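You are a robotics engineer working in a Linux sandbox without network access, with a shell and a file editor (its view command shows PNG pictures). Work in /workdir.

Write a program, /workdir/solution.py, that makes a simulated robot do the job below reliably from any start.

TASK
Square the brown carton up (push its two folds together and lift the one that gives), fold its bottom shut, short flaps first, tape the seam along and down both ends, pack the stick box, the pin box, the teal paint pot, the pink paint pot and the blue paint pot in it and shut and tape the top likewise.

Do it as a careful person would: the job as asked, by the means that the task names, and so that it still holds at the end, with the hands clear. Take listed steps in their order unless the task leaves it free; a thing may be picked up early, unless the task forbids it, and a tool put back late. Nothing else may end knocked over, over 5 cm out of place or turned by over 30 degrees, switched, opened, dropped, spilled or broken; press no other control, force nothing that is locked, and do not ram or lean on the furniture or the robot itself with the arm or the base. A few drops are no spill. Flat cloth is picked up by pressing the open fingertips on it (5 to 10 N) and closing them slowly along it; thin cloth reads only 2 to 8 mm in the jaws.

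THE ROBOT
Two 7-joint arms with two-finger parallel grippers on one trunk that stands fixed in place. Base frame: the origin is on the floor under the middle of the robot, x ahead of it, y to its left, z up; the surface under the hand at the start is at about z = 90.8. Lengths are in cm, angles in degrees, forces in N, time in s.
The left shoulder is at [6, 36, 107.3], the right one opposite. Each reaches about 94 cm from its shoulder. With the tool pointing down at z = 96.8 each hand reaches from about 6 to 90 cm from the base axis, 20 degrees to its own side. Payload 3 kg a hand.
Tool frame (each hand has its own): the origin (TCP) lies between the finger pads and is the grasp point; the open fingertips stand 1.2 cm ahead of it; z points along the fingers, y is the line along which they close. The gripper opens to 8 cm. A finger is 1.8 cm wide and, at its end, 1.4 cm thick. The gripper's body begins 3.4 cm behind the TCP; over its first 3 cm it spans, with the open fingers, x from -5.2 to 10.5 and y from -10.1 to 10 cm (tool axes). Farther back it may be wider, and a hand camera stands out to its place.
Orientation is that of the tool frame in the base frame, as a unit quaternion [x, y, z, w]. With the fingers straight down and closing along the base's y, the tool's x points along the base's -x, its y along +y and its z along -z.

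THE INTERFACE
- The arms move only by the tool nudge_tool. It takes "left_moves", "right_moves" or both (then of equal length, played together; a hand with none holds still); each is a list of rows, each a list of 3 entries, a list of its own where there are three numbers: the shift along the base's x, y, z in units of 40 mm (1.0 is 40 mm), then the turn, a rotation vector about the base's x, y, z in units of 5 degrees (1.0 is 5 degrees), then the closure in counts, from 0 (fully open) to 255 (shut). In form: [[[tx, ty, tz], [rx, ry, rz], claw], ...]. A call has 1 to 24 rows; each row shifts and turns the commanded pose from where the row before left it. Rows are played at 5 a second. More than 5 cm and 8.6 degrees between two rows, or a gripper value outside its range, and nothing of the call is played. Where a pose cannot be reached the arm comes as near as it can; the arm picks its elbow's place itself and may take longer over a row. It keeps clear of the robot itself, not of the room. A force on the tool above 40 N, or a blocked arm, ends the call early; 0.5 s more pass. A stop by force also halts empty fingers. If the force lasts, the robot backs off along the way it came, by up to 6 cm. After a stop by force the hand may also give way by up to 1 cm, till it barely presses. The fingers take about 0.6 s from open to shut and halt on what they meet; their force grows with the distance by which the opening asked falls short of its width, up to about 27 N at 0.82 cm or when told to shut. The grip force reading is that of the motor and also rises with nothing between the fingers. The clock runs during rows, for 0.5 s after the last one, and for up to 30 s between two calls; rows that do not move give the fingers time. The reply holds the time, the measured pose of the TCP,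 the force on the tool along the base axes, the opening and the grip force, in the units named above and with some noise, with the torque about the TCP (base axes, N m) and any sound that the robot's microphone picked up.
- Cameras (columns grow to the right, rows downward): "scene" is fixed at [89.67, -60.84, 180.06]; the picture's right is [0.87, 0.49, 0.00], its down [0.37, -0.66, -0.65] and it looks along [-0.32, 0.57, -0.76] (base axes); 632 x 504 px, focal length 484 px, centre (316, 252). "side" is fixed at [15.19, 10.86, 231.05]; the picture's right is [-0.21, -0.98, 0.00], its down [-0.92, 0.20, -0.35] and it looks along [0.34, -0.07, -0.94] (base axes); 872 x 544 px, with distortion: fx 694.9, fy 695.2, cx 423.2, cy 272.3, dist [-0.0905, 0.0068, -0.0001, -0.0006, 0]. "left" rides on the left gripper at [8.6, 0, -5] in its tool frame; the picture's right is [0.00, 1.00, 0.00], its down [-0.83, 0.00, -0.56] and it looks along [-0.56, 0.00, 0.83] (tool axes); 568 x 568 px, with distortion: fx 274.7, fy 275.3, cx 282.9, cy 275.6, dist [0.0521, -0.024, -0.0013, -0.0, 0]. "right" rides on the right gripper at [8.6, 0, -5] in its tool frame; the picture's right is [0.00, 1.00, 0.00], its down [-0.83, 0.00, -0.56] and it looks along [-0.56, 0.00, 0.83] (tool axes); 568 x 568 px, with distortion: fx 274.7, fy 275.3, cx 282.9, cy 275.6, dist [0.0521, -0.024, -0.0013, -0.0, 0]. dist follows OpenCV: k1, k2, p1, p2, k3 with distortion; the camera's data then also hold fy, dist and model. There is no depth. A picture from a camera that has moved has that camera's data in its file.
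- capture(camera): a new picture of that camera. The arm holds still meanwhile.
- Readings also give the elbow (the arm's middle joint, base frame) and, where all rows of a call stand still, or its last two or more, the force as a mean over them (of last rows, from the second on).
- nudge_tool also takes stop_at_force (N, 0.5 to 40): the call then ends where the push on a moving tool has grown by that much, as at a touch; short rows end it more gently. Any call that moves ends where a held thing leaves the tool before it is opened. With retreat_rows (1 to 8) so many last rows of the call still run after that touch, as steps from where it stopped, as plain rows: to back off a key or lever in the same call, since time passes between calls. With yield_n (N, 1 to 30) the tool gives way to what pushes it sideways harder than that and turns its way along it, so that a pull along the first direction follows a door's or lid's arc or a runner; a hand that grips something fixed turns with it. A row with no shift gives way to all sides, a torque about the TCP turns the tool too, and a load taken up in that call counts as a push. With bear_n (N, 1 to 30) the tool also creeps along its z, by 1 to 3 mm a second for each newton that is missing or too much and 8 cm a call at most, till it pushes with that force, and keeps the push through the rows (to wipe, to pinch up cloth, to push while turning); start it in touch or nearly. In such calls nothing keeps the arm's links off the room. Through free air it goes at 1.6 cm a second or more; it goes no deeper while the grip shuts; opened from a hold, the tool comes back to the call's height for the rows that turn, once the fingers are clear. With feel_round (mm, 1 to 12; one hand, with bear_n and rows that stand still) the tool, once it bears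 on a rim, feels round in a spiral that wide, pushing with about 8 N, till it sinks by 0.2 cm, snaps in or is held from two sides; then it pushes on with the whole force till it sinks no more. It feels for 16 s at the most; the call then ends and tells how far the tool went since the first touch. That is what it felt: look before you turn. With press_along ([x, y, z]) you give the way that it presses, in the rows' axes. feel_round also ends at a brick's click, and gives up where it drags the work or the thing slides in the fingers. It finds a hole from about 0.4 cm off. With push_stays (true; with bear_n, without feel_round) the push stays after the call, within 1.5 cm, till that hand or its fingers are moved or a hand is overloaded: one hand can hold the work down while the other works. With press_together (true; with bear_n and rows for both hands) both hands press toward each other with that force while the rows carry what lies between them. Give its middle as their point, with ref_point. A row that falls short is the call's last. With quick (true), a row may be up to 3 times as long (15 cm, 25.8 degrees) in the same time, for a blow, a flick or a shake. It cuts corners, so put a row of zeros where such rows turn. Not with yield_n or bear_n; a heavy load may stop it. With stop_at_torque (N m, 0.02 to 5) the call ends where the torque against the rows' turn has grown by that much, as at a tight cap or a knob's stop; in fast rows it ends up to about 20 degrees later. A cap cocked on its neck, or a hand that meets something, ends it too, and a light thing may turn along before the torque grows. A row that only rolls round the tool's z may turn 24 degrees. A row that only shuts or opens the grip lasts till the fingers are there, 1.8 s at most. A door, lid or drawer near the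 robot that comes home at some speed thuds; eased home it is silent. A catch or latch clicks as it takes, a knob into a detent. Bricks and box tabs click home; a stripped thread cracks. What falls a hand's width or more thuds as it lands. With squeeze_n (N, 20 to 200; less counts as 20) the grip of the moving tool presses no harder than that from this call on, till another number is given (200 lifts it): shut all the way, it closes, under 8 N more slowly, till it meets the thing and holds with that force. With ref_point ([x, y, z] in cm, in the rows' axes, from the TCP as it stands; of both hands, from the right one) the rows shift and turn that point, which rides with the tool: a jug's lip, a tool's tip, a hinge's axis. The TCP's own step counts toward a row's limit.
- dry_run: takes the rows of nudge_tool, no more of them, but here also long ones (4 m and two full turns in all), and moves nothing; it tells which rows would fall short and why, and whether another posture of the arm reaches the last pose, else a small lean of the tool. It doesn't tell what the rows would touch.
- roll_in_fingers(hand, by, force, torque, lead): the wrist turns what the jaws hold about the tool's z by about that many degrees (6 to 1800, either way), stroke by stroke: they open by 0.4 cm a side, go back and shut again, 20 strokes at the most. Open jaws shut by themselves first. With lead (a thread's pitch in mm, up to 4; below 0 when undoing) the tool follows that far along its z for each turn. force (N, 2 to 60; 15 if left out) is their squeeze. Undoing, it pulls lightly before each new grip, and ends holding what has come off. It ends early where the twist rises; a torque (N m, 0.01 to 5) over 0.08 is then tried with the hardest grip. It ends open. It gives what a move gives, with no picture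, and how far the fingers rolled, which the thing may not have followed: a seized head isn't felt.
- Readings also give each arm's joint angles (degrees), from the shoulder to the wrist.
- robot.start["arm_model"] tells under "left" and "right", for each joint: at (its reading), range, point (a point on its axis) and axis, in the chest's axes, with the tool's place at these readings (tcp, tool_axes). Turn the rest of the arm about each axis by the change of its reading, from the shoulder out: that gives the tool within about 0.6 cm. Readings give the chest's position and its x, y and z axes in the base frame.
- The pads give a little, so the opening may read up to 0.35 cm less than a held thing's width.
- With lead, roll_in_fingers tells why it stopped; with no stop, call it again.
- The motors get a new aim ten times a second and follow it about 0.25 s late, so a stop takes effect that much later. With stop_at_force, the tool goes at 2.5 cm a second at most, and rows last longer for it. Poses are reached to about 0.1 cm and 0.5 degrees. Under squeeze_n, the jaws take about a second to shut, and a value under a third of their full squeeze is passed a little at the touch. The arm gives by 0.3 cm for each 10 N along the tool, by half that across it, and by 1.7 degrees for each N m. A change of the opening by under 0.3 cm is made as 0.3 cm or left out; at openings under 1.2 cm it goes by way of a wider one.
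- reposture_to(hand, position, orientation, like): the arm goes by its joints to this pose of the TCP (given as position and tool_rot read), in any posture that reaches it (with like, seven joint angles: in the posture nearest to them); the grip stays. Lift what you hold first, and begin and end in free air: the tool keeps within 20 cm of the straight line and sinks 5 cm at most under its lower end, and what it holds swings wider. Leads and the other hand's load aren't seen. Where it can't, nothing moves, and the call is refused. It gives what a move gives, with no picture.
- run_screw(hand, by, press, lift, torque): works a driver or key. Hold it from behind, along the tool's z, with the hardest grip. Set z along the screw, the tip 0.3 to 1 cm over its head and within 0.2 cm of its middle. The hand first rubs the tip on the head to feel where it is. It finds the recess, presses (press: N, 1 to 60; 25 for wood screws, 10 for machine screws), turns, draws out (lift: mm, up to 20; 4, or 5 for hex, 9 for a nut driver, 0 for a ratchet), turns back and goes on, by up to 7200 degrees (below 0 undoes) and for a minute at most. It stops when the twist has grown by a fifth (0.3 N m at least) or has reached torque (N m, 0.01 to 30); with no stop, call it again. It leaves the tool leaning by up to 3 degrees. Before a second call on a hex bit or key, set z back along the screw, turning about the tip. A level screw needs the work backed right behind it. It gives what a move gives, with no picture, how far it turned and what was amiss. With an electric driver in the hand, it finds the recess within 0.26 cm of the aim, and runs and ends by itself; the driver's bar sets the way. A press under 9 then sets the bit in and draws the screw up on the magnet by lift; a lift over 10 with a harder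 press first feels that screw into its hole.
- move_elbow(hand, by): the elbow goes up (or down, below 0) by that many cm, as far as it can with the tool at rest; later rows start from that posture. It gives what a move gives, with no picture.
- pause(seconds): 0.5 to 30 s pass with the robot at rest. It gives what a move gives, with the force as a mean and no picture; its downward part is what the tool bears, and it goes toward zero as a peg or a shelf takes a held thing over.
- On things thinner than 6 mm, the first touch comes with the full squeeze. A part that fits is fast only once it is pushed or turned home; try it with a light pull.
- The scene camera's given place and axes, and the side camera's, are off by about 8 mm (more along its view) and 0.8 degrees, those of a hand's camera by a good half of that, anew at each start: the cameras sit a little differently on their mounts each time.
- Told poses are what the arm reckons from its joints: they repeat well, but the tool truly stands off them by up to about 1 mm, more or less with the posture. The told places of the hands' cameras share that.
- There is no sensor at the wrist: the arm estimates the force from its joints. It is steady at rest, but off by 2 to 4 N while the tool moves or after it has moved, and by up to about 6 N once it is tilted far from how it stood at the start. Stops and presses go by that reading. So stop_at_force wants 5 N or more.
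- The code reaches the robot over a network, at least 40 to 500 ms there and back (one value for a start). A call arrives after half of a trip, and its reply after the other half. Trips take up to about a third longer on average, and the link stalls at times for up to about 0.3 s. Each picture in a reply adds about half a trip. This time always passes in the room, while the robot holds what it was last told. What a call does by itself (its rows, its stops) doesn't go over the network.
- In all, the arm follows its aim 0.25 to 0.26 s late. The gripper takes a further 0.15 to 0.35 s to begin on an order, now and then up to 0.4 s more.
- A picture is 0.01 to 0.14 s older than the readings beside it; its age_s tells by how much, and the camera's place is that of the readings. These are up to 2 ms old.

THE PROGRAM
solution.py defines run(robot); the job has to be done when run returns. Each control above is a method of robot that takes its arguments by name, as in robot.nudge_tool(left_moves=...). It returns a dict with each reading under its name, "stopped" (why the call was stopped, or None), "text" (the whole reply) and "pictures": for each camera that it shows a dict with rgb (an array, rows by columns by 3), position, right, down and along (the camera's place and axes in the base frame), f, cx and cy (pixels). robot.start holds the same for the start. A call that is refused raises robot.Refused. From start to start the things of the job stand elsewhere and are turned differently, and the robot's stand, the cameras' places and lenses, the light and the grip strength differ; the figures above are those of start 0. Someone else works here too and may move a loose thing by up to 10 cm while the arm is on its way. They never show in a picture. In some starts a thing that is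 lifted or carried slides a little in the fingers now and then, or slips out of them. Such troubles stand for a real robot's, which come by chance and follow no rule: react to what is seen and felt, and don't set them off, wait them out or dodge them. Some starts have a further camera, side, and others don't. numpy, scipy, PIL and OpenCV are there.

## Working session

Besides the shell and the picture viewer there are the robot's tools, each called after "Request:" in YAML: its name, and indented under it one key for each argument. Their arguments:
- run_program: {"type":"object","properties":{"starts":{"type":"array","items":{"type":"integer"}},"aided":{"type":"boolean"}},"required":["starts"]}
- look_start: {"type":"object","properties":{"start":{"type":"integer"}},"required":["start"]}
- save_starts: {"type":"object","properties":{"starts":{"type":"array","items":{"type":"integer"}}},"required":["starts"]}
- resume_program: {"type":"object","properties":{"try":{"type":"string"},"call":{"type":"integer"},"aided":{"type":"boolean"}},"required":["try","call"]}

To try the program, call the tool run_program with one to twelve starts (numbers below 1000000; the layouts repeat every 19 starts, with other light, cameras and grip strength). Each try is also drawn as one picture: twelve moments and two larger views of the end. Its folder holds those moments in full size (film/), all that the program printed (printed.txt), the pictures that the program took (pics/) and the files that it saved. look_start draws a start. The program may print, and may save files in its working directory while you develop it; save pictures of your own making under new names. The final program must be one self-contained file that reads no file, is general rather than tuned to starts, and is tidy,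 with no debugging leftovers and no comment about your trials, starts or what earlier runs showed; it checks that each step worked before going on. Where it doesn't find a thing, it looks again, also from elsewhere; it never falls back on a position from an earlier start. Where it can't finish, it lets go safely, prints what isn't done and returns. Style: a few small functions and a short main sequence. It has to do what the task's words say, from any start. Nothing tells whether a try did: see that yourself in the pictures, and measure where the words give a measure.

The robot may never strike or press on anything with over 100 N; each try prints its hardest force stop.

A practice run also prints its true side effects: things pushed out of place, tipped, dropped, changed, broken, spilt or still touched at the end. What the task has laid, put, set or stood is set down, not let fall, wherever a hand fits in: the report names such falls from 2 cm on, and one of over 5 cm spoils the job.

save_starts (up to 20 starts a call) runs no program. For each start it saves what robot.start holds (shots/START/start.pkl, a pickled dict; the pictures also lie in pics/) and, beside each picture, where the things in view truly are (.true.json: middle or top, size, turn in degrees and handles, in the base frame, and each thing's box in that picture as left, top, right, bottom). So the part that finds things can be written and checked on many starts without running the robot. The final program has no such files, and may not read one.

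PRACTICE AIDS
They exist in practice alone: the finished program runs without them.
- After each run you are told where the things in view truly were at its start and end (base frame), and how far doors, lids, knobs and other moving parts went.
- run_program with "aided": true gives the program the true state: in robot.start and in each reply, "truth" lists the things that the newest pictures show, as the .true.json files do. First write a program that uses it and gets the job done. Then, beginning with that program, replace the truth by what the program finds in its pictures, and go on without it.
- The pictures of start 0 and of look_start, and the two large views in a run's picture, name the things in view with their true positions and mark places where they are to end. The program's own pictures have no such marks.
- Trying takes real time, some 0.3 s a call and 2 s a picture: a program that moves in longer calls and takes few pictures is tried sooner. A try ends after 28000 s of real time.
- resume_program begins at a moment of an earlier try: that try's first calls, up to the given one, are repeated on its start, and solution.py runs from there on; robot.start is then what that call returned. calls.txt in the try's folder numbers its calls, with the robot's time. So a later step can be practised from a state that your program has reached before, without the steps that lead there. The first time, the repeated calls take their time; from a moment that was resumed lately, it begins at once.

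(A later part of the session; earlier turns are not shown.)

```bash
cd /workdir && cat dev/pack.py
```

```text
# ---------------------------------------------------------------- making room and packing

LANE = 2.9  # the hand with its camera fills the carton's width when its fingers are this far off the seam
SLOTS = [(1, -1), (-1, -1), (1, 1), (-1, 1), (1, 0)]  # the lane and the end of the carton
HOLD_OFFSET = {"pin box": 0.8, "stick box": -LANE}
WIDE = 7.2


def packing_site(bench):
    return bench.station.moved(-3.5 * X)


class Errand:
    """One hand's dealings with one thing. A grip is (camera azimuth, lean, opening); shut fingers slide the thing."""

    def __init__(self, rig, bench, name, hand, site=None):
        self.rig, self.bench, self.name, self.hand = rig, bench, name, hand
        self.site, self.solids, (self.middle, self.size) = site or bench.things[name], bench.solids(name), BLOCKS[name][0]

    def hold(self, site, grip):
        azimuth, lean, opening = grip
        rotation, top = leaning(azimuth - self.site.yaw, lean), self.middle + self.size[2] * Z
        if not opening:
            inward = rotation[:, 2] * [1, 1, 0] * (lean > 40)
            return site.pose(top - 0.4 * Z - 1.2 * inward / max(abs(inward[1]), 3 / self.size[0]), rotation, tip=(-0.9 * np.sign(lean), 0, 1.2))
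        if lean:
            return site.pose(top - 1.2 * Z, rotation)
        return site.pose(top - 0.5 * Z, rotation, tip=(-HOLD_OFFSET.get(self.name, 0.3), 0, 0))

    def leeway(self, site, grip):
        """The room round the hand; there is none out of reach, or where a lean takes the wrist down beside the carton."""
        pose, arm, foot = self.hold(site, grip), self.rig.arm[self.hand], self.bench.foot
        cramped = foot and grip[1] and room([arm.wrist(pose)], [(foot, vec(*OPEN_CARTON) + 20 * Z)]) < 14
        return room(hand_points(pose, grip[2]), self.solids) if arm.spans(lifted(pose, 7)) and not cramped else 0

    def grips(self, leans, opening):
        """The grips for which there is room, the best first; azimuths are counted as the wrist winds."""
        round_, side = "pot" in self.name or not opening, SIDE[self.hand]
        turns = (side * (np.arange(0, 360, 15) if round_ else self.site.yaw + vec(0, 180)) + 40) % 360 - 40
        grips = [(side * turn, lean, opening) for turn, lean in product(turns[turns < 235], leans) if round_ or abs(lean) < 20]
        rated = {grip: self.leeway(self.site, grip) for grip in grips}
        return sorted((grip for grip in grips if rated[grip] > 0.6),
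                      key=lambda grip: abs(grip[1]) / 20 + abs(sin(grip[0])) / 2 - min(rated[grip], 2.5))

    def way_to(self, site, grip):
        """From high beside the station down to the thing."""
        hold = self.hold(site, grip)
        high = max([7] + [z for z in (11, 15, 19) if self.rig.arm[self.hand].spans(lifted(hold, z + 3))])
        return [(self.bench.station.at + [-3, 21 * SIDE[self.hand], 28], hold[1]), lifted(hold, high), lifted(hold, 6), hold]

    def way_in(self, grip, slot):
        """From beside the station over the carton's flaps and down into a slot."""
        (lane, end), foot = slot, self.bench.foot
        gate, last = self.way_to(self.site, grip)[0][0], 180 * SIDE[self.hand] * (lane > 0)
        over = foot.world([LANE * lane, 0, 24])
        way = [(gate + (over - gate) * k, leaning(grip[0] + (last + foot.yaw - grip[0]) * k, 0)) for k in (0, 0.5, 1)]
        return way + [lifted(way[-1], -13), foot.pose(vec(LANE * lane, 2.15 * end, self.size[2] + 0.15 + 0.3 * abs(end)),
                                                      rot(X, 7 * end) @ leaning(last, 0))]

    def works(self, way, grip, rest=()):
        clear = all(room(hand_points(pose, grip[2]), self.solids) > 0.5 for ends in zip(way, way[1:]) for pose in between(*ends, 3, 15))
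        return clear and self.rig.can_follow(self.hand, [*way, *rest])

    def packing_grip(self, slot):
        for grip in self.grips([0], WIDE)[:8]:
            if self.works(self.way_to(self.site, grip), grip, self.way_in(grip, slot)):
                return grip
        return None

    def spots(self, busy):
        """Free spots for the thing, the near and roomy ones first."""
        def bearing(point):
            return np.degrees(np.arctan2(*(point - self.rig.arm[self.hand].shoulder)[1::-1]))
        rated = []
        for at in lattice(range(50, 91, 2), SIDE[self.hand] * np.arange(12, 62, 2), self.site.at[2:]):
            spot = Site(at, self.site.yaw + bearing(at) - bearing(self.site.at))
            ground, way = footprint(spot, self.size), norm(at - self.site.at)
            gap, on_counter = room(ground, self.solids), self.rig.counter.local(ground)
            if (way > 2 and gap > 1.2 and on_counter[:, 0].min() > 2.5 and at[1] > self.bench.things["tape gun"].at[1] - 10
                    and room(busy, [(spot, self.size)]) > 1.5):
                rated.append((way + 15 * (at[0] > 83) - 4 * min(gap, 5) - 2 * min(-on_counter[:, 1].mean(), 16), spot))
        return [spot for _, spot in sorted(rated, key=lambda entry: entry[0])]

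    def parkings(self, spots):
        """Plans (errand, grip, spot) to carry or slide the thing to spots that lie well apart."""
        openings = [WIDE] if "pot" in self.name else [WIDE, 0] if "box" in self.name else [0]
        grips = [grip for opening in openings for grip in self.grips((0, -15, 15, 30, 46 if opening else 42), opening)]
        gets_there, taken = cache(lambda grip: self.works(self.way_to(self.site, grip), grip)), []
        for spot in islice(spots, 80 if grips else 0):
            if any(norm(spot.at - other) < 5 for other in taken):
                continue
            free = all(room(footprint(self.site.toward(spot, k).moved(self.middle), self.size), self.solids) > 0.5
                       for k in np.linspace(0.2, 1, 7))
            fitting = (grip for grip in grips if (grip[2] or free) and self.leeway(spot, grip) > 0.8 and gets_there(grip))
            for grip in islice(fitting, 4):
                if self.works(self.way_to(self.site, grip)[:3] + self.way_to(spot, grip)[::-1], grip):
                    taken.append(spot.at)
                    yield self, grip, spot
                    break

    def go(self, way, **options):
        return self.rig.move(**{self.hand: way}, **options)

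    def take(self, grip, onward):
        """Goes to the thing, looks at it again and grips it or presses on it; gives the way that it came."""
        way, other = self.way_to(self.site, grip), HANDS[self.hand == "left"]
        if min(self.bench.outward(pose[0], self.hand) for pose in way) < 8:
            self.rig.ready(other, [(self.bench.station.at + [-14, 25 * SIDE[other], 42], leaning(135 * SIDE[other], -12))])
        self.rig.ready(self.hand, way + onward)
        self.go(way[1:3], step=3)
        way = self.way_to(self.bench.confirm(self.name, HANDS if self.name == "carton" else [self.hand]), grip)
        self.rig.grip(**{self.hand: grip[2]})
        if self.go([lifted(way[3], 0 if grip[2] else 0.7)], step=0.5, touch=8):
            raise Moved(f"the fingers met something above the {self.name}")
        if grip[2]:
            self.rig.grip(squeeze=20, **{self.hand: 0})
            P(self.rig,'took '+self.name)
            if abs(self.rig.width(self.hand) - self.size[1]) > 0.7:
                raise Moved(f"the {self.name} isn't in the fingers")
        return way

    def set_down(self, way):
        self.go([way[2], lifted(way[3], 1)], step=1.5, turn=4)
        self.go(way[3:], step=0.3)
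        self.rig.grip(**{self.hand: WIDE})

    def park(self, grip, spot):
        D('park',self,(grip,spot))
        onward = self.way_to(spot, grip)
        way = self.take(grip, onward[::-1])
        if grip[2]:
            self.go(way[2:3], step=1)
            self.set_down(onward)
        else:
            self.go([way[3], onward[3]], step=0.6, turn=2)
        self.bench.things[self.name] = spot
        self.go(onward[2:0:-1], step=2.5)
        self.rig.grip(**{self.hand: 8})
        self.bench.confirm(self.name, [self.hand])
        self.go(onward[:1])

    def pack(self, grip, slot):
        """Sets the thing down in the carton and, unless it belongs in the middle, shoves it to its end."""
        onward = self.way_in(grip, slot)
        way = self.take(grip, onward)
        self.go(way[2:3], step=1)
        self.go(way[1:2] + onward[:3], step=2.5, turn=6)
        if not self.lower(onward[3:]):
            P(self.rig,'caught'); show(self.rig,self.hand)
            self.go(onward[2::-1] + way[1:2], step=2.5, turn=6)
            self.set_down(way)
            raise Moved("the hand caught on the carton")
        P(self.rig,'in')
        self.rig.grip(**{self.hand: self.size[1] + 1.2}); I(self.rig,self.name,self.bench.foot)
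        if slot[1]:
            self.shove(*slot, onward[2][1])
        self.go(onward[3:1:-1], step=2)
        if not self.bench.holds(self.name, self.bench.view(self.hand)):
            raise Moved(f"the {self.name} isn't in the carton")
        del self.bench.things[self.name]
        self.rig.shift(self.hand, vec(-6, 0, 5))

    def lower(self, way):
        """Lowers the thing into the carton, and tells whether it got down. If it slips out there, it is gripped anew."""
        try:
            self.go(way, step=0.5, touch=9)
        except Moved:
            self.rig.grip(**{self.hand: 8})
            self.go([lifted(way[0], -3), lifted(way[0], way[-1][0][2] - way[0][0][2] - 0.4)], step=0.5, touch=9)
            self.rig.grip(squeeze=20, **{self.hand: 0})
            self.go(way[-1:], step=0.5, touch=9)
        return self.rig.aim[self.hand][0][2] < way[-1][0][2] + 0.7

    def shove(self, lane, end, rotation):
        """Gets behind the thing with shut fingers, and pushes it by opening them."""
        def fingers(y, z, roll=0):
            return self.bench.foot.world([LANE * lane, y * end, z]), rot(self.bench.foot.axes[:, 0], roll * end) @ rotation
        self.go([fingers(1.5, 7)], step=0.8)
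        self.rig.grip(**{self.hand: 0})
        self.go([fingers(-2.15, 7, -7), fingers(-2.15, 4.3, -7)], step=0.8, turn=4); P(self.rig,'behind')
        self.go([fingers(1, 3.8)], step=0.5, turn=3)
        for opening in (3, 5.5, 8):
            self.rig.grip(**{self.hand: opening})
        P(self.rig,'pushed'); I(self.rig,self.name,self.bench.foot)
        self.rig.opening[self.hand] = 7


def errands(rig, bench, names):
    """For each thing the hand on its side, and then the other one if it lies near the middle."""
    return [Errand(rig, bench, name, hand) for low, high in ((0, np.inf), (-10, 0)) for name in names for hand in HANDS
            if low < bench.outward(bench.things[name].at, hand) <= high]


def in_the_way(bench, busy):
    return [name for name in SIZES if name in bench.things and room(busy, [(bench.things[name], SIZES[name])]) < 0.6]


def parkings(rig, bench, names, busy, slot=None):
    """Plans to move one of the things off the busy points and, given a slot, to where it can be packed from; or a neighbour."""
    around = np.vstack([busy] + [footprint(bench.things[name], vec(*SIZES[name]) + 10) for name in names])
    for movers, avoid, goal in ((names, busy, slot), (in_the_way(bench, around), around, None)):
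        for errand in errands(rig, bench, movers):
            spots = (spot for spot in errand.spots(avoid)
                     if not goal or Errand(rig, bench, errand.name, errand.hand, spot).packing_grip(goal))
            yield from islice(errand.parkings(spots), 3)


def park_first(plans, trouble):
    for errand, grip, spot in plans:
        return errand.park(grip, spot)
    raise Failed(trouble)


def flat_site(rig, bench):
    """The nearest site of the flat carton at which both hands can get at its folds."""
    flat = bench.things["carton"]
    for shift in sorted(lattice(range(0, -15, -2), range(0, 13, 2), [0]), key=norm):
        way = squaring_way(Site(flat.at + shift, flat.yaw))
        if (room(hand_points(way[0][1], 8), bench.solids("carton", *SIZES)) > 1
                and all(rig.can_follow(hand, [lifted(poses[0], 10), *poses[::2]]) for hand, poses in zip(HANDS, zip(*way)))):
            return Site(flat.at + shift * (1 + 1.5 / max(norm(shift), 1)), flat.yaw)
    raise Failed("can't get at the carton's folds")


def busy_points(bench, flat):
    """Low points that the carton or the hands will pass while it is worked on, and those right behind it."""
    tube = tube_site(flat)
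    points = [bench.station.world(disc(0, 0, radius, [0])) for radius in (3, 7, 11, 15.4)]
    points += [bench.station.world(lattice(range(-24, -11, 3), range(-16, 7, 3), [3])),
               footprint(packing_site(bench), OPEN_CARTON), hand_points(bench.things["tape gun"].pose(GUN_HOLD, GUN_GRIP), 6),
               footprint(flat.moved(-8.5 * Y), (25, 39)), footprint(tube, (27.2, 25)), footprint(bench.station.moved(26 * X), (28, 24))]
    points += [hand_points(pose, opening) for pair in squaring_way(flat) + [flap_pinches(tube, back=back) for back in (0, 3, 6)]
               for pose, opening in zip(pair, (0, 8))]
    points += [hand_points(pose, 8) for hold in ((0, 11.5, 2), (180, 7.5, 1))
               for pose in wall_holds(bench.station.moved(0 * Z, 80), *hold)]
    return np.concatenate(points)


def cut_off(rig, bench, name):
    """Whether the open carton will keep the hands from a thing."""
    later = bench.imagine(foot=packing_site(bench), things={kept: bench.things[kept] for kept in (name, "tape gun")})
    return not any(errand.packing_grip(SLOTS[0]) or any(errand.parkings(errand.spots([later.foot.at])))
                   for errand in errands(rig, later, [name]))


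def misplaced(rig, bench, busy):
    names, behind = in_the_way(bench, busy), in_the_way(bench, footprint(bench.station.moved(28 * X), (24, 44)))
    return names + [name for name in behind if name not in names and cut_off(rig, bench, name)]


def clearings(rig, bench, busy, names, moves):
    """The first parkings of those series of at most so many moves that leave nothing misplaced."""
    for errand, grip, spot in parkings(rig, bench, names, busy) if len(names) <= moves else ():
        after = bench.imagine(things={**bench.things, errand.name: spot})
        left = misplaced(rig, after, busy)
        if not left or any(clearings(rig, after, busy, left, moves - 1)):
            yield errand, grip, spot


def make_room(rig, bench):
    """Does one thing toward a clear work place, and tells whether it is clear."""
    flat = flat_site(rig, bench)
    busy = busy_points(bench, flat)
    names = misplaced(rig, bench, busy)
    if names:
        plans = (plan for spare in range(3) for plan in clearings(rig, bench, busy, names, len(names) + spare))
        park_first(plans, "there is no room for the " + ", the ".join(names))
    elif norm(flat.at - bench.things["carton"].at) > 1:
        park_first(Errand(rig, bench, "carton", "right").parkings([flat]), "can't slide the carton")
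    else:
        return True
    return False


def pack_one(rig, bench):
    """Packs one thing or brings one within reach, and tells whether all are in: the small ones first, then the stick box."""
    names = [name for name in SIZES if name in bench.things]
    slot, names = SLOTS[-len(names)], names[:-1] or names
    for errand in errands(rig, bench, names):
        grip = errand.packing_grip(slot)
        if grip:
            D('pack',errand,(grip,))
            errand.pack(grip, slot)
            rest(rig, bench)
            bench.find_carton(bench.foot, bench.flaps)
            break
    else:
        park_first(parkings(rig, bench, names, [bench.foot.at], slot), "can't get at the " + ", the ".join(names))
    return not SIZES.keys() & bench.things.keys()
```

```bash
cd /workdir && cat dev/steps.py dev/erect.py
```

```text
def turn_carton(rig, bench, goal, flare=0):
    """Takes the long flaps by their top edges, bends them out by `flare` and slides the carton to a new site."""
    def pinches(share, bend, lift=0):
        rim = bench.foot.toward(goal, share).moved(bench.rim().at - bench.foot.at)
        grips = rot(X, -20 if flare else -45) @ tool(-Z, Y), rot(X, -15) @ tool(-Z, -Y)
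        return [rim.pose(vec(8.67 * side, y, lift) + rot(Y, bend * side) @ (7 * Z), rot(Y, bend * side) @ grip)
                for side, y, grip in zip((1, -1), (9.5, -1), grips)]
    way = [pinches(0, 0, 8)] + [pinches(0, flare * k) for k in (0, 0.5, 1, 0.5)] + [pinches(k, 0) for k in np.linspace(0, 1, 17)]
    rig.ready_both(way)
    rig.opening.update(left=7, right=7)
    rig.both(way[1:2], step=1.5)
    rig.pinch(*HANDS)
    rig.both(way[2:], turn=5)
    P(rig,'turned')
    rig.grip(left=5, right=5)
    rig.both([pinches(1, 0, 7)], step=1.5)
    rest(rig, bench)
    bench.find_carton(goal, (bench.flaps[0], -flare / 4))


def astride(rim, x, z, lean=24):
    """The left hand's pose with a finger on each side of the seam."""
    return rim.pose(vec(x, -0.5, z), rot(X, lean) @ tool(-Z, -Y), tip=(0, 4, 1.2))


def from_side(rim, x, z, lean=30, edge=-0.9, y=-1):
    """The left hand's pose as it reaches in across its long flap, with both fingers along the seam."""
    return rim.pose(vec(x, y, z), leaning(0, lean), tip=(edge, 0, 1.2))


def fold_long_flaps(rig, bench):
    """Folds the long flaps over the short ones; the left hand ends holding both down."""
    def pinch(angle, y=-9.7):
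        return rim.pose(vec(8.5, y, 0) + rot(Y, -angle) @ [0.17, 0, 7], rot(Y, -angle) @ tool(Y, Z))

    def on_flap(angle, radius):
        return -8.5 + radius * sin(angle) - 0.35 * cos(angle), radius * cos(angle) + 0.35 * sin(angle)

    def pushing(angle):
        return from_side(rim, *on_flap(angle, np.interp(angle, (50, 70), (6.5, 5))), edge=np.interp(angle, (50, 70), (0.9, -0.9)))
    rim, start = bench.rim().moved(0 * Z, -180), bench.flaps[1]
    rig.ready("right", [lifted(pinch(start, -19), 10), pinch(start, -19), pinch(start), pinch(61), pinch(61, -17)])
    rig.ready("left", [from_side(rim, 0, 15), from_side(rim, 1, 0), pushing(-25), astride(rim, -9, 9, 10), astride(rim, -4, 0),
                       from_side(rim, -12, 7, 58), from_side(rim, -6.5, 0, 58)])
    rig.opening.update(left=8, right=5)
    rig.both([(from_side(rim, 0, 10), pinch(start, -19)), (from_side(rim, 1, 4, y=0), pinch(start, -15))], step=2)
    rig.both([(from_side(rim, 1, -0.5, y=0), pinch(start))], step=0.8)
    rig.pinch("right")
    P(rig,'held')
    rig.move(right=[pinch(angle) for angle in range(5, 46, 5)], turn=3)
    P(rig,45)
    rig.move(left=[from_side(rim, 0, 8, y=0), from_side(rim, -2, 11)], step=1.2)
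    rig.move(right=[pinch(angle) for angle in (50, 55, 61)], turn=3)
    P(rig,61)
    rig.move(left=[from_side(rim, -12, 11), pushing(-27)])
    rig.move(left=[pushing(angle) for angle in range(-12, 89, 10)], step=0.7)
    P(rig,88)
    rig.move(left=[pushing(50), from_side(rim, -8, 8, edge=0.9), from_side(rim, -8, 10, edge=0.9)], step=1.5)
    rig.move(left=[astride(rim, -9, 9, 10), astride(rim, -7, 5.5, 10)])
    rig.move(left=[astride(rim, *on_flap(angle, 5), 10) for angle in (35, 48, 61)], step=0.7)
    P(rig,'astride')
    rig.grip(right=1.25)
    rig.move(right=[pinch(61, -17)], step=1.5)
    rig.shift("right", vec(-3, -16, 8))
    rig.move(left=[astride(rim, -4, 1.7, 15), astride(rim, -4, 1.4)], step=0.7, turn=3)
    rig.move(left=[astride(rim, -4, 0.2)], step=0.3)
    rig.press("left", 18)
    P(rig,'down')
    rest(rig, bench, "right")
    bench.find_carton(bench.foot, (90, 90))
    if bench.flaps[1] < 78:
        raise Failed("the long flaps aren't shut")


# ---------------------------------------------------------------- taping

GUN_HOLD = vec(4.4, 0, 2.9)
GUN_GRIP = leaning(180, -17)
ROLLER = vec(23.3, -3.2, 2.9)
RIBBON = np.vstack([disc(0, 0, 1.2, (-2.4, 2.4)), lattice([-7], (-0.2, 0), (-2.4, 2.4))])  # the tape about the roller


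def roller_at(lid, hold, y, z, tilt, x=0):
    """The right hand's pose with the roller at a point of the seam; `hold` is the roller's pose in the tool's frame."""
    return lid.pose(vec(x, y, z), rot(X, tilt) @ rot(Y, 90) @ hold[1].T, tip=hold[0])


def gun_hold(slide=0, swivel=0):
    axes = GUN_GRIP.T @ rot(Y, swivel)
    return axes @ (ROLLER - GUN_HOLD + slide * X), axes


def gun_way(gun, lid):
    """The right hand's poses from the lying gun to where its roller hangs over the seam's far end."""
    grip, hanging = gun.pose(GUN_HOLD, GUN_GRIP), vec(lid.at[0] + 3, lid.at[1] - 34, gun.at[2] + 29)
    return [grip, lifted(grip, 3), (0.65 * grip[0] + 0.35 * hanging, grip[1]), (hanging, roller_at(lid, gun_hold(), 0, 0, 20)[1]),
            *(roller_at(lid, gun_hold(), 15.5, 3, 22, x) for x in (14, 0))]


def grip_handle(rig, bench, point, rotation, onward):
    """Grips the gun's handle at a point of the gun's frame, in a posture that suits the onward way; gives where it came from."""
    grip = bench.things["tape gun"].pose(point, rotation)
    above = grip[0] + [min(-4, 72 - grip[0][0]), 0, 22], grip[1]
    rig.ready("right", [above, grip, *onward])
    rig.move(right=[lifted(grip, 9)] * 2, step=2.5)
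    grip = bench.confirm("tape gun", ["right"]).pose(point, rotation)
    rig.opening["right"] = 5.5
    if rig.move(right=[lifted(grip, 5), grip], step=0.5, touch=8):
        raise Moved("the fingers met something above the tape gun")
    rig.grip(right=0)
    if abs(rig.width("right") - 2.2) > 0.3:
        raise Moved("the tape gun isn't in the fingers")
    return above


def camera_along(gun):
    """The azimuth along the gun, forward or back, to which the right wrist can turn its camera."""
    return 0 if (30 - gun.yaw) % 360 < 180 else -180


def topple_gun(rig, bench):
    """Pushes the gun over onto a face if it stands on edge."""
    gun = bench.things["tape gun"]
    way = [gun.pose(vec(11, y, z), leaning(camera_along(gun), 0)) for y, z in ((7, 19), (7, 9.3), (-3, 9.3), (-3, 19))]
    rig.ready("right", way)
    rig.opening["right"] = 0
    rig.move(right=way[1:], step=1)


def flip_gun(rig, bench):
    """Lifts the gun by its handle's end, lets it swing through in the fingers and lays it handily on its other face."""
    def hand(x, z, lean=0, turn=0):
        return goal.pose(vec(x, 0, z), rot(Z, turn) @ rot(Y, -lean) @ leaning(camera, 0))
    gun, goal = bench.things["tape gun"], bench.station.moved([-10, -33, 0], -8)
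    camera = camera_along(gun)
    swing = [hand(-12, 38, 0, -90 - camera), hand(-12, 38), hand(-4, 38, 60)]
    swing += [hand(-12, 38, 0, k * (-180 - 2 * camera)) for k in (0, 0.5, 1)]
    lowering = [hand(24 - 27.5 * cos(angle), 2.9 + 27.5 * sin(angle), 0, 180) for angle in range(80, -1, -10)]
    above = grip_handle(rig, bench, vec(-3.6, 0, 2.1), leaning(camera, 18 * (cos(gun.yaw + camera) > 0.5)), swing + lowering)
    rig.grip(squeeze=20, right=0)
    rig.move(right=[above, *swing, *lowering], step=1, turn=4)
    rig.grip(right=5)
    rig.shift("right", 8 * Z, step=2)
    bench.things["tape gun"] = goal


def take_gun(rig, bench, lid, remedies):
    """Grips the tape gun by its handle, and gives the way on from there; a gun that lies badly is laid anew first."""
    onward = [*gun_way(bench.things["tape gun"], lid), roller_at(lid, gun_hold(), -13, -8, 60)]
    if bench.lie != "face up" or rig.arm["right"].posture(onward, rig.counter)[0] is None:
        next(remedies)(rig, bench)
        raise Moved("the tape gun has been laid anew")
    grip_handle(rig, bench, GUN_HOLD, GUN_GRIP, onward)
    return gun_way(bench.things["tape gun"], lid)[1:]


def sight_roller(rig, bench):
    """How the gun sits in the right hand, from where the left camera sees its roller."""
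    def shape(numbers, view):
        (position, rotation), (roller, axes) = rig.pose("right"), gun_hold(*numbers)
        return [view.local(position + (roller + RIBBON @ axes.T) @ rotation.T)]
    numbers, share = fit([bench.view("left")], "tape", shape, np.zeros(2), vec(3, 15))
    P(rig,f'roller {numbers.round(2)} {share:.2f}'); G(rig)
    return gun_hold(*numbers) if share > 0.35 else gun_hold()


def lay_tape(rig, lid, hold):
    """Rolls the tape up the far end, along the seam and down the near end, and cuts it; the left hand makes way.

    Tells whether the tape was heard to run off the roll all along.
    """
    def roll(*spots, step=0.25):
        rig.heard = ""
        rig.move(right=[roller_at(lid, hold, *spot) for spot in spots], step=step, turn=2.6 * step)
        P(rig,spots[-1]); L('      ',rig.heard.count('rip'),rig.reply['right_gripper_force']); G2(rig)
        return rig.heard.count("rip") > 1
    for _ in range(3):
        roll((11, 4, 20), (15.5, 3, 22), (15.5, -4.3, 13), step=1.5)
        ran = roll((12.2, -4.3, 13), (11.8, -2.8, 17), (11.5, -0.8, 22), step=0.2)
        roll((13, -0.2, 22), (13.3, 0.6, 22), (13, 1.9, 22), (10.9, 1.9, 22), (10.9, 1.6, 22), step=0.5)
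        rig.press("right", rig.force("right")[2] + 9)
        lid = lid.moved((rig.aim["right"][0] - roller_at(lid, hold, 10.9, 0.8, 22)[0]) * Z)
        P(rig,'lid %.2f'%lid.at[2])
        stuck = roll((5.8, 0.7, 8))
        if ran and stuck:
            break
    if not stuck:
        roll((11, 4, 20), (15.5, 6, 22), (15.5, 6, 22, 14), step=1.5)
        return False
    rig.shift("left", vec(-2, 3, 4), step=1)
    rig.move(left=[from_side(lid, -12, 7, 58), from_side(lid, -6.5, 1.5, 58)])
    rig.move(left=[from_side(lid, -6.5, -0.3, 58)], step=0.3)
    rig.press("left", 16)
    ran &= roll((0, 0.6, 25), (-8, 0.3, 47), (-12.3, 0.1, 58), step=0.35)
    tilt = np.interp(rig.reply["right_gripper_force"], (22, 32), (68, 60))  # a weak grip needs a shorter lever
    roll((-13.8, 0.3, 60), (-15, 0, 60), (-14.6, -1.1, tilt), step=0.4)
    ran &= roll((-12.45, -1.1, tilt), (-12.45, -4.4, tilt), step=0.2)
    roll((-16, -4, tilt - 15), (-24, 3, 20, 10), step=1.5)
    return ran


def use_gun(rig, bench):
    """Fetches the gun, lays a strip and puts the gun back where it lay; tells whether the tape ran."""
    def attempt(rig, bench):
        if not ran:
            rig.press("left", 18)
        way, hold = take_gun(rig, bench, lid, remedies), gun_hold()
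        homes.append(bench.things["tape gun"])
        rig.move(right=way[:2] if ran else way, step=2, turn=4)
        if not ran:
            hold = sight_roller(rig, bench)
            ran.append(lay_tape(rig, lid, hold))
            rig.move(right=way[2:0:-1], step=2, turn=4)
        laid = homes[0].pose(ROLLER, hold[1].T, tip=hold[0])
        rig.move(right=[lifted(laid, 7), lifted(laid, 2)], step=2, turn=4); G(rig)
        rig.move(right=[laid], step=0.4)
        rig.grip(right=5)
        rig.shift("right", 8 * Z, step=2)
        return True
    lid, homes, ran, remedies = bench.rim().moved(0.35 * Z, -180), [], [], cycle((topple_gun, flip_gun))
    keep_at(rig, bench, attempt, ["right"])
    return ran[0]


def taped_share(rim, view):
    """The share of the seam's length that shows a deeper orange than the flaps beside it."""
    pixels = view.pixels(view.local(rim.world(lattice((-5.5, -1, 1, 5.5), np.linspace(-11, 11, 23), [0.35]))))
    left, *middle, right = sample(view.likeness("tape"), pixels.reshape(4, -1, 2))
    L('tape',np.percentile(np.maximum(*middle) - (left + right) / 2,(0,10,50)).round(2))
    return np.mean(np.maximum(*middle) - (left + right) / 2 > 0.1)


def tape_seam(rig, bench):
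    """Tapes the seam that the left hand holds shut; a faulty strip gets a second one over it."""
    for second in (False, True):
        if second:
            rim = bench.rim().moved(0 * Z, -180)
            rig.ready("left", [astride(rim, -4, 12), astride(rim, -4, 0), from_side(rim, -12, 7, 58)])
            rig.move(left=[astride(rim, -4, 0.2)], step=0.6)
            rig.press("left", 18)
        ran = use_gun(rig, bench)
        rest(rig, bench)
        views = bench.find_carton(bench.foot, (90, 90))
        if (ran or second) and max(taped_share(bench.rim(), view) for view in views) > 0.9:
            return
    raise Failed("the tape doesn't cover the seam")


# ---------------------------------------------------------------- turning over

def wall_holds(foot, angle, height, gap=-0.45):
    """Both hands' poses with their fingertips on the carton's long walls, rolled by an angle."""
    lean = 10 * cos(angle)
    return [foot.pose(vec(side * (8.85 + gap + 0.9 * abs(sin(lean))), 0, height),
                      rot(X, angle) @ rot(Y, -side * lean) @ tool(-side * X, -Z), tip=(0, 0, 1.2)) for side in (1, -1)]


def turn_over(rig, bench):
    """Takes the carton between both hands and stands it on its other end."""
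    hands = partial(wall_holds, bench.foot)
    way = [hands(angle, 19.5) for angle in range(0, 181, 6)]
    leave = [hands(180, 7.5, 1), hands(180, 10, 2.5), hands(180, 28, 2.5)]
    rig.ready_both([hands(0, 34, 2), hands(0, 11.5, 2), *way, *leave])
    rig.both([hands(0, 11.5, 2)], step=2)
    rig.both([hands(0, 11.5)], step=0.4)
    P(rig,'squeeze')
    rig.both([*way, hands(180, 8.5)], step=1.5)
    rig.both([hands(180, 7.4)], step=0.3)
    P(rig,'set')
    rig.both(leave, step=1.5)
    bench.upright = True
    rest(rig, bench)
    bench.find_carton(bench.foot, (0, 0))


# ---------------------------------------------------------------- erecting

AWAY = leaning(0, 0)


def tube_site(flat):
    """Where the opened carton is to lie so that both hands can take its flaps."""
    x, y, z = flat.world(-9.5 * Y)
    return Site([np.clip(x, 68, 72), np.clip(y, -9, 6), z], np.clip(y / 2, -4, 3))


def squaring_way(flat, fold=-30.2, height=0.8):
    """Both hands' poses as the right one lifts its fold toward the left one, while they slide the carton to the tube's site."""
    def pair(angle, tilt=15):
        site = flat.toward(tube_site(flat).moved(0.6 * Y), np.interp(angle, (20, 47), (0, 1)))
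        lean, closing = np.clip(angle - 45, 5, 32), 17 * (cos(2) - cos(angle)) - np.interp(angle, (15, 50), (0, 0.7))
        return (site.pose(vec(-2, 12.7, 1.8 * sin(lean) + 0.3 * (angle > 20) - 0.08),
                          rot(X, -lean) @ tool(-Z, Y), tip=(-0.9, 0, 1.23)),
                site.pose(vec(-2, fold + closing, height + 17 * (sin(angle) - sin(2))),
                          rot(X, tilt) @ tool(-Z, -X), tip=(0, -4, 1.23)))
    return [pair(angle) for angle in (2, *range(5, 86, 5))] + [pair(85, tilt) for tilt in (7, -1)]


def flap_pinches(site, pitch=0, lift=0, shear=0, back=0):
    """Both hands' poses on the short bottom flaps of the open tube, which is pitched up from lying and sheared."""
    middle = (13.55 * sin(pitch) + 8.85 * cos(pitch) + lift) * Z
    return [site.pose(middle + rot(Y, pitch) @ [-11 - back, side * (12 * cos(shear) + 0.2), 1.15 + side * 12 * sin(shear)],
                      rot(Y, pitch) @ tool(X, Z)) for side in (1, -1)]


def standing_way(tube, foot):
    """Both hands' poses as they come to the flaps, turn the tube bottom up, bend it past square and stand it."""
    way = [flap_pinches(tube, 0, 11, back=8), flap_pinches(tube, back=6), flap_pinches(tube), flap_pinches(tube, 0, 7)]
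    way += [flap_pinches(tube.toward(foot.moved(-3 * X), k), 60 * k, 7) for k in np.arange(1, 7) / 6]
    way += [flap_pinches(foot.moved(-3 * X), 60, 7, 47 * (1 - abs(k))) for k in np.linspace(-0.8, 1, 10)]
    return way + [flap_pinches(foot, 89, 1), flap_pinches(foot, 89, -0.2)]


def square_up(rig, bench, height):
    """Pushes the folds together and lifts the right one; the right hand ends holding the open tube down."""
    def squeeze():
        return (rig.force("left") - rig.force("right")) @ flat.axes[:, 1]
    way = squaring_way(bench.things["carton"])
    rig.ready_both([[lifted(pose, 10) for pose in way[0]], *way[::2]])
    flat = bench.confirm("carton", HANDS)
    start = squaring_way(flat, height=height)[0]
    rig.opening.update(left=0, right=8)
    rig.both([[lifted(pose, 1) for pose in start]], step=1.5)
    rig.both([start, squaring_way(flat, -28, height)[0]], step=0.3)
    for fold in np.arange(-27.6, -25.5, 0.2):
        way = squaring_way(flat, fold, height)
        rig.both(way[:1])
        if squeeze() > 23:
            break
    P(rig,'pushed %.1f'%fold)
    rig.both(way[1:5], step=0.6)
    P(rig,'20')
    if squeeze() < 9:
        raise Moved("the carton's fold didn't rise")
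    rig.both(way[5:10], step=0.6, turn=2)
    P(rig,'45')
    rig.both(way[10:], step=0.6, turn=2)
    rig.press("right", 9)
    P(rig,'square')
    return True


def stand_up(rig, bench):
    """Takes the open tube by its short bottom flaps and stands it bottom up at the station."""
    tube = tube_site(bench.things["carton"])
    rig.move(left=[(rig.aim["left"][0] + shift, rig.aim["left"][1]) for shift in ([0, 2.5, 5], [-8, 6, 22])], step=2)
    rig.opening["left"] = 6.5
    rig.ready("left", [pair[0] for pair in standing_way(tube, bench.station)])
    numbers, share = fit([bench.view("left")], "carton",
                         lambda numbers, view: view.local(Site([*numbers[:2], bench.top], numbers[2]).world(lying(numbers[3]))),
                         vec(*tube.at[:2], tube.yaw, 90), vec(3, 3, 6, 6))
    P(rig,f'tube {numbers.round(1)} {share:.2f} {tube.at}')
    if share < 0.4 or abs(numbers[3] - 90) > 12:
        raise Failed("the carton didn't open")
    tube = Site([*numbers[:2], bench.top], numbers[2]).moved(-10 * cos(numbers[3]) * Y)
    way = standing_way(tube, bench.station)
    rig.move(left=[pair[0] for pair in way[1:3]], step=2)
    rig.pinch("left")
    rig.move(right=[(rig.aim["right"][0] + shift, rig.aim["right"][1]) for shift in ([0, -1, 3], [-7, -7, 8])], step=2)
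    rig.opening["right"] = 6.5
    rig.ready("right", [pair[1] for pair in way])
    rig.move(right=[pair[1] for pair in way[1:3]], step=2)
    rig.pinch("right")
    P(rig,'pinched')
    rig.both(way[3:-1], step=1.5, turn=5)
    rig.both(way[-1:], step=0.3)
    rig.grip(left=6, right=6)
    rig.both([flap_pinches(bench.station, 89, back=6), flap_pinches(bench.station, 75, back=12)], step=2)
    del bench.things["carton"]
    rest(rig, bench)
    bench.find_carton(bench.station, (0, 0))


# ---------------------------------------------------------------- folding

def fold_short_flaps(rig, bench):
    """Bends both short flaps far in at once, so that they stay down."""
    def tips(y, z):
        return [bench.rim().pose(vec(0, side * y, z - 0.35), rot(X, -15 * side) @ AWAY, tip=(0, 4.7 * side, 0.5))
                for side in (1, -1)]

    def on_flaps(angle):
        radius = np.interp(angle, (30, 70), (6, 4))
        return tips(12 - radius * sin(angle) + 1.2 * cos(angle), radius * cos(angle) + 1.2 * sin(angle))
    way = [on_flaps(angle) for angle in range(0, 136, 15)]
    rig.ready_both([tips(17, 16), tips(15, 6), *way])
    rig.both([tips(15, 6)], step=2)
    rig.both(way, step=0.6)
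    P(rig,'creased')
    rig.both([*way[:3:-1], tips(15, 11), tips(17, 16)], step=1)
    rest(rig, bench)
    bench.find_carton(bench.foot, (68, bench.flaps[1]))
    if bench.flaps[0] < 45:
        raise Failed("the short flaps don't stay down")
```

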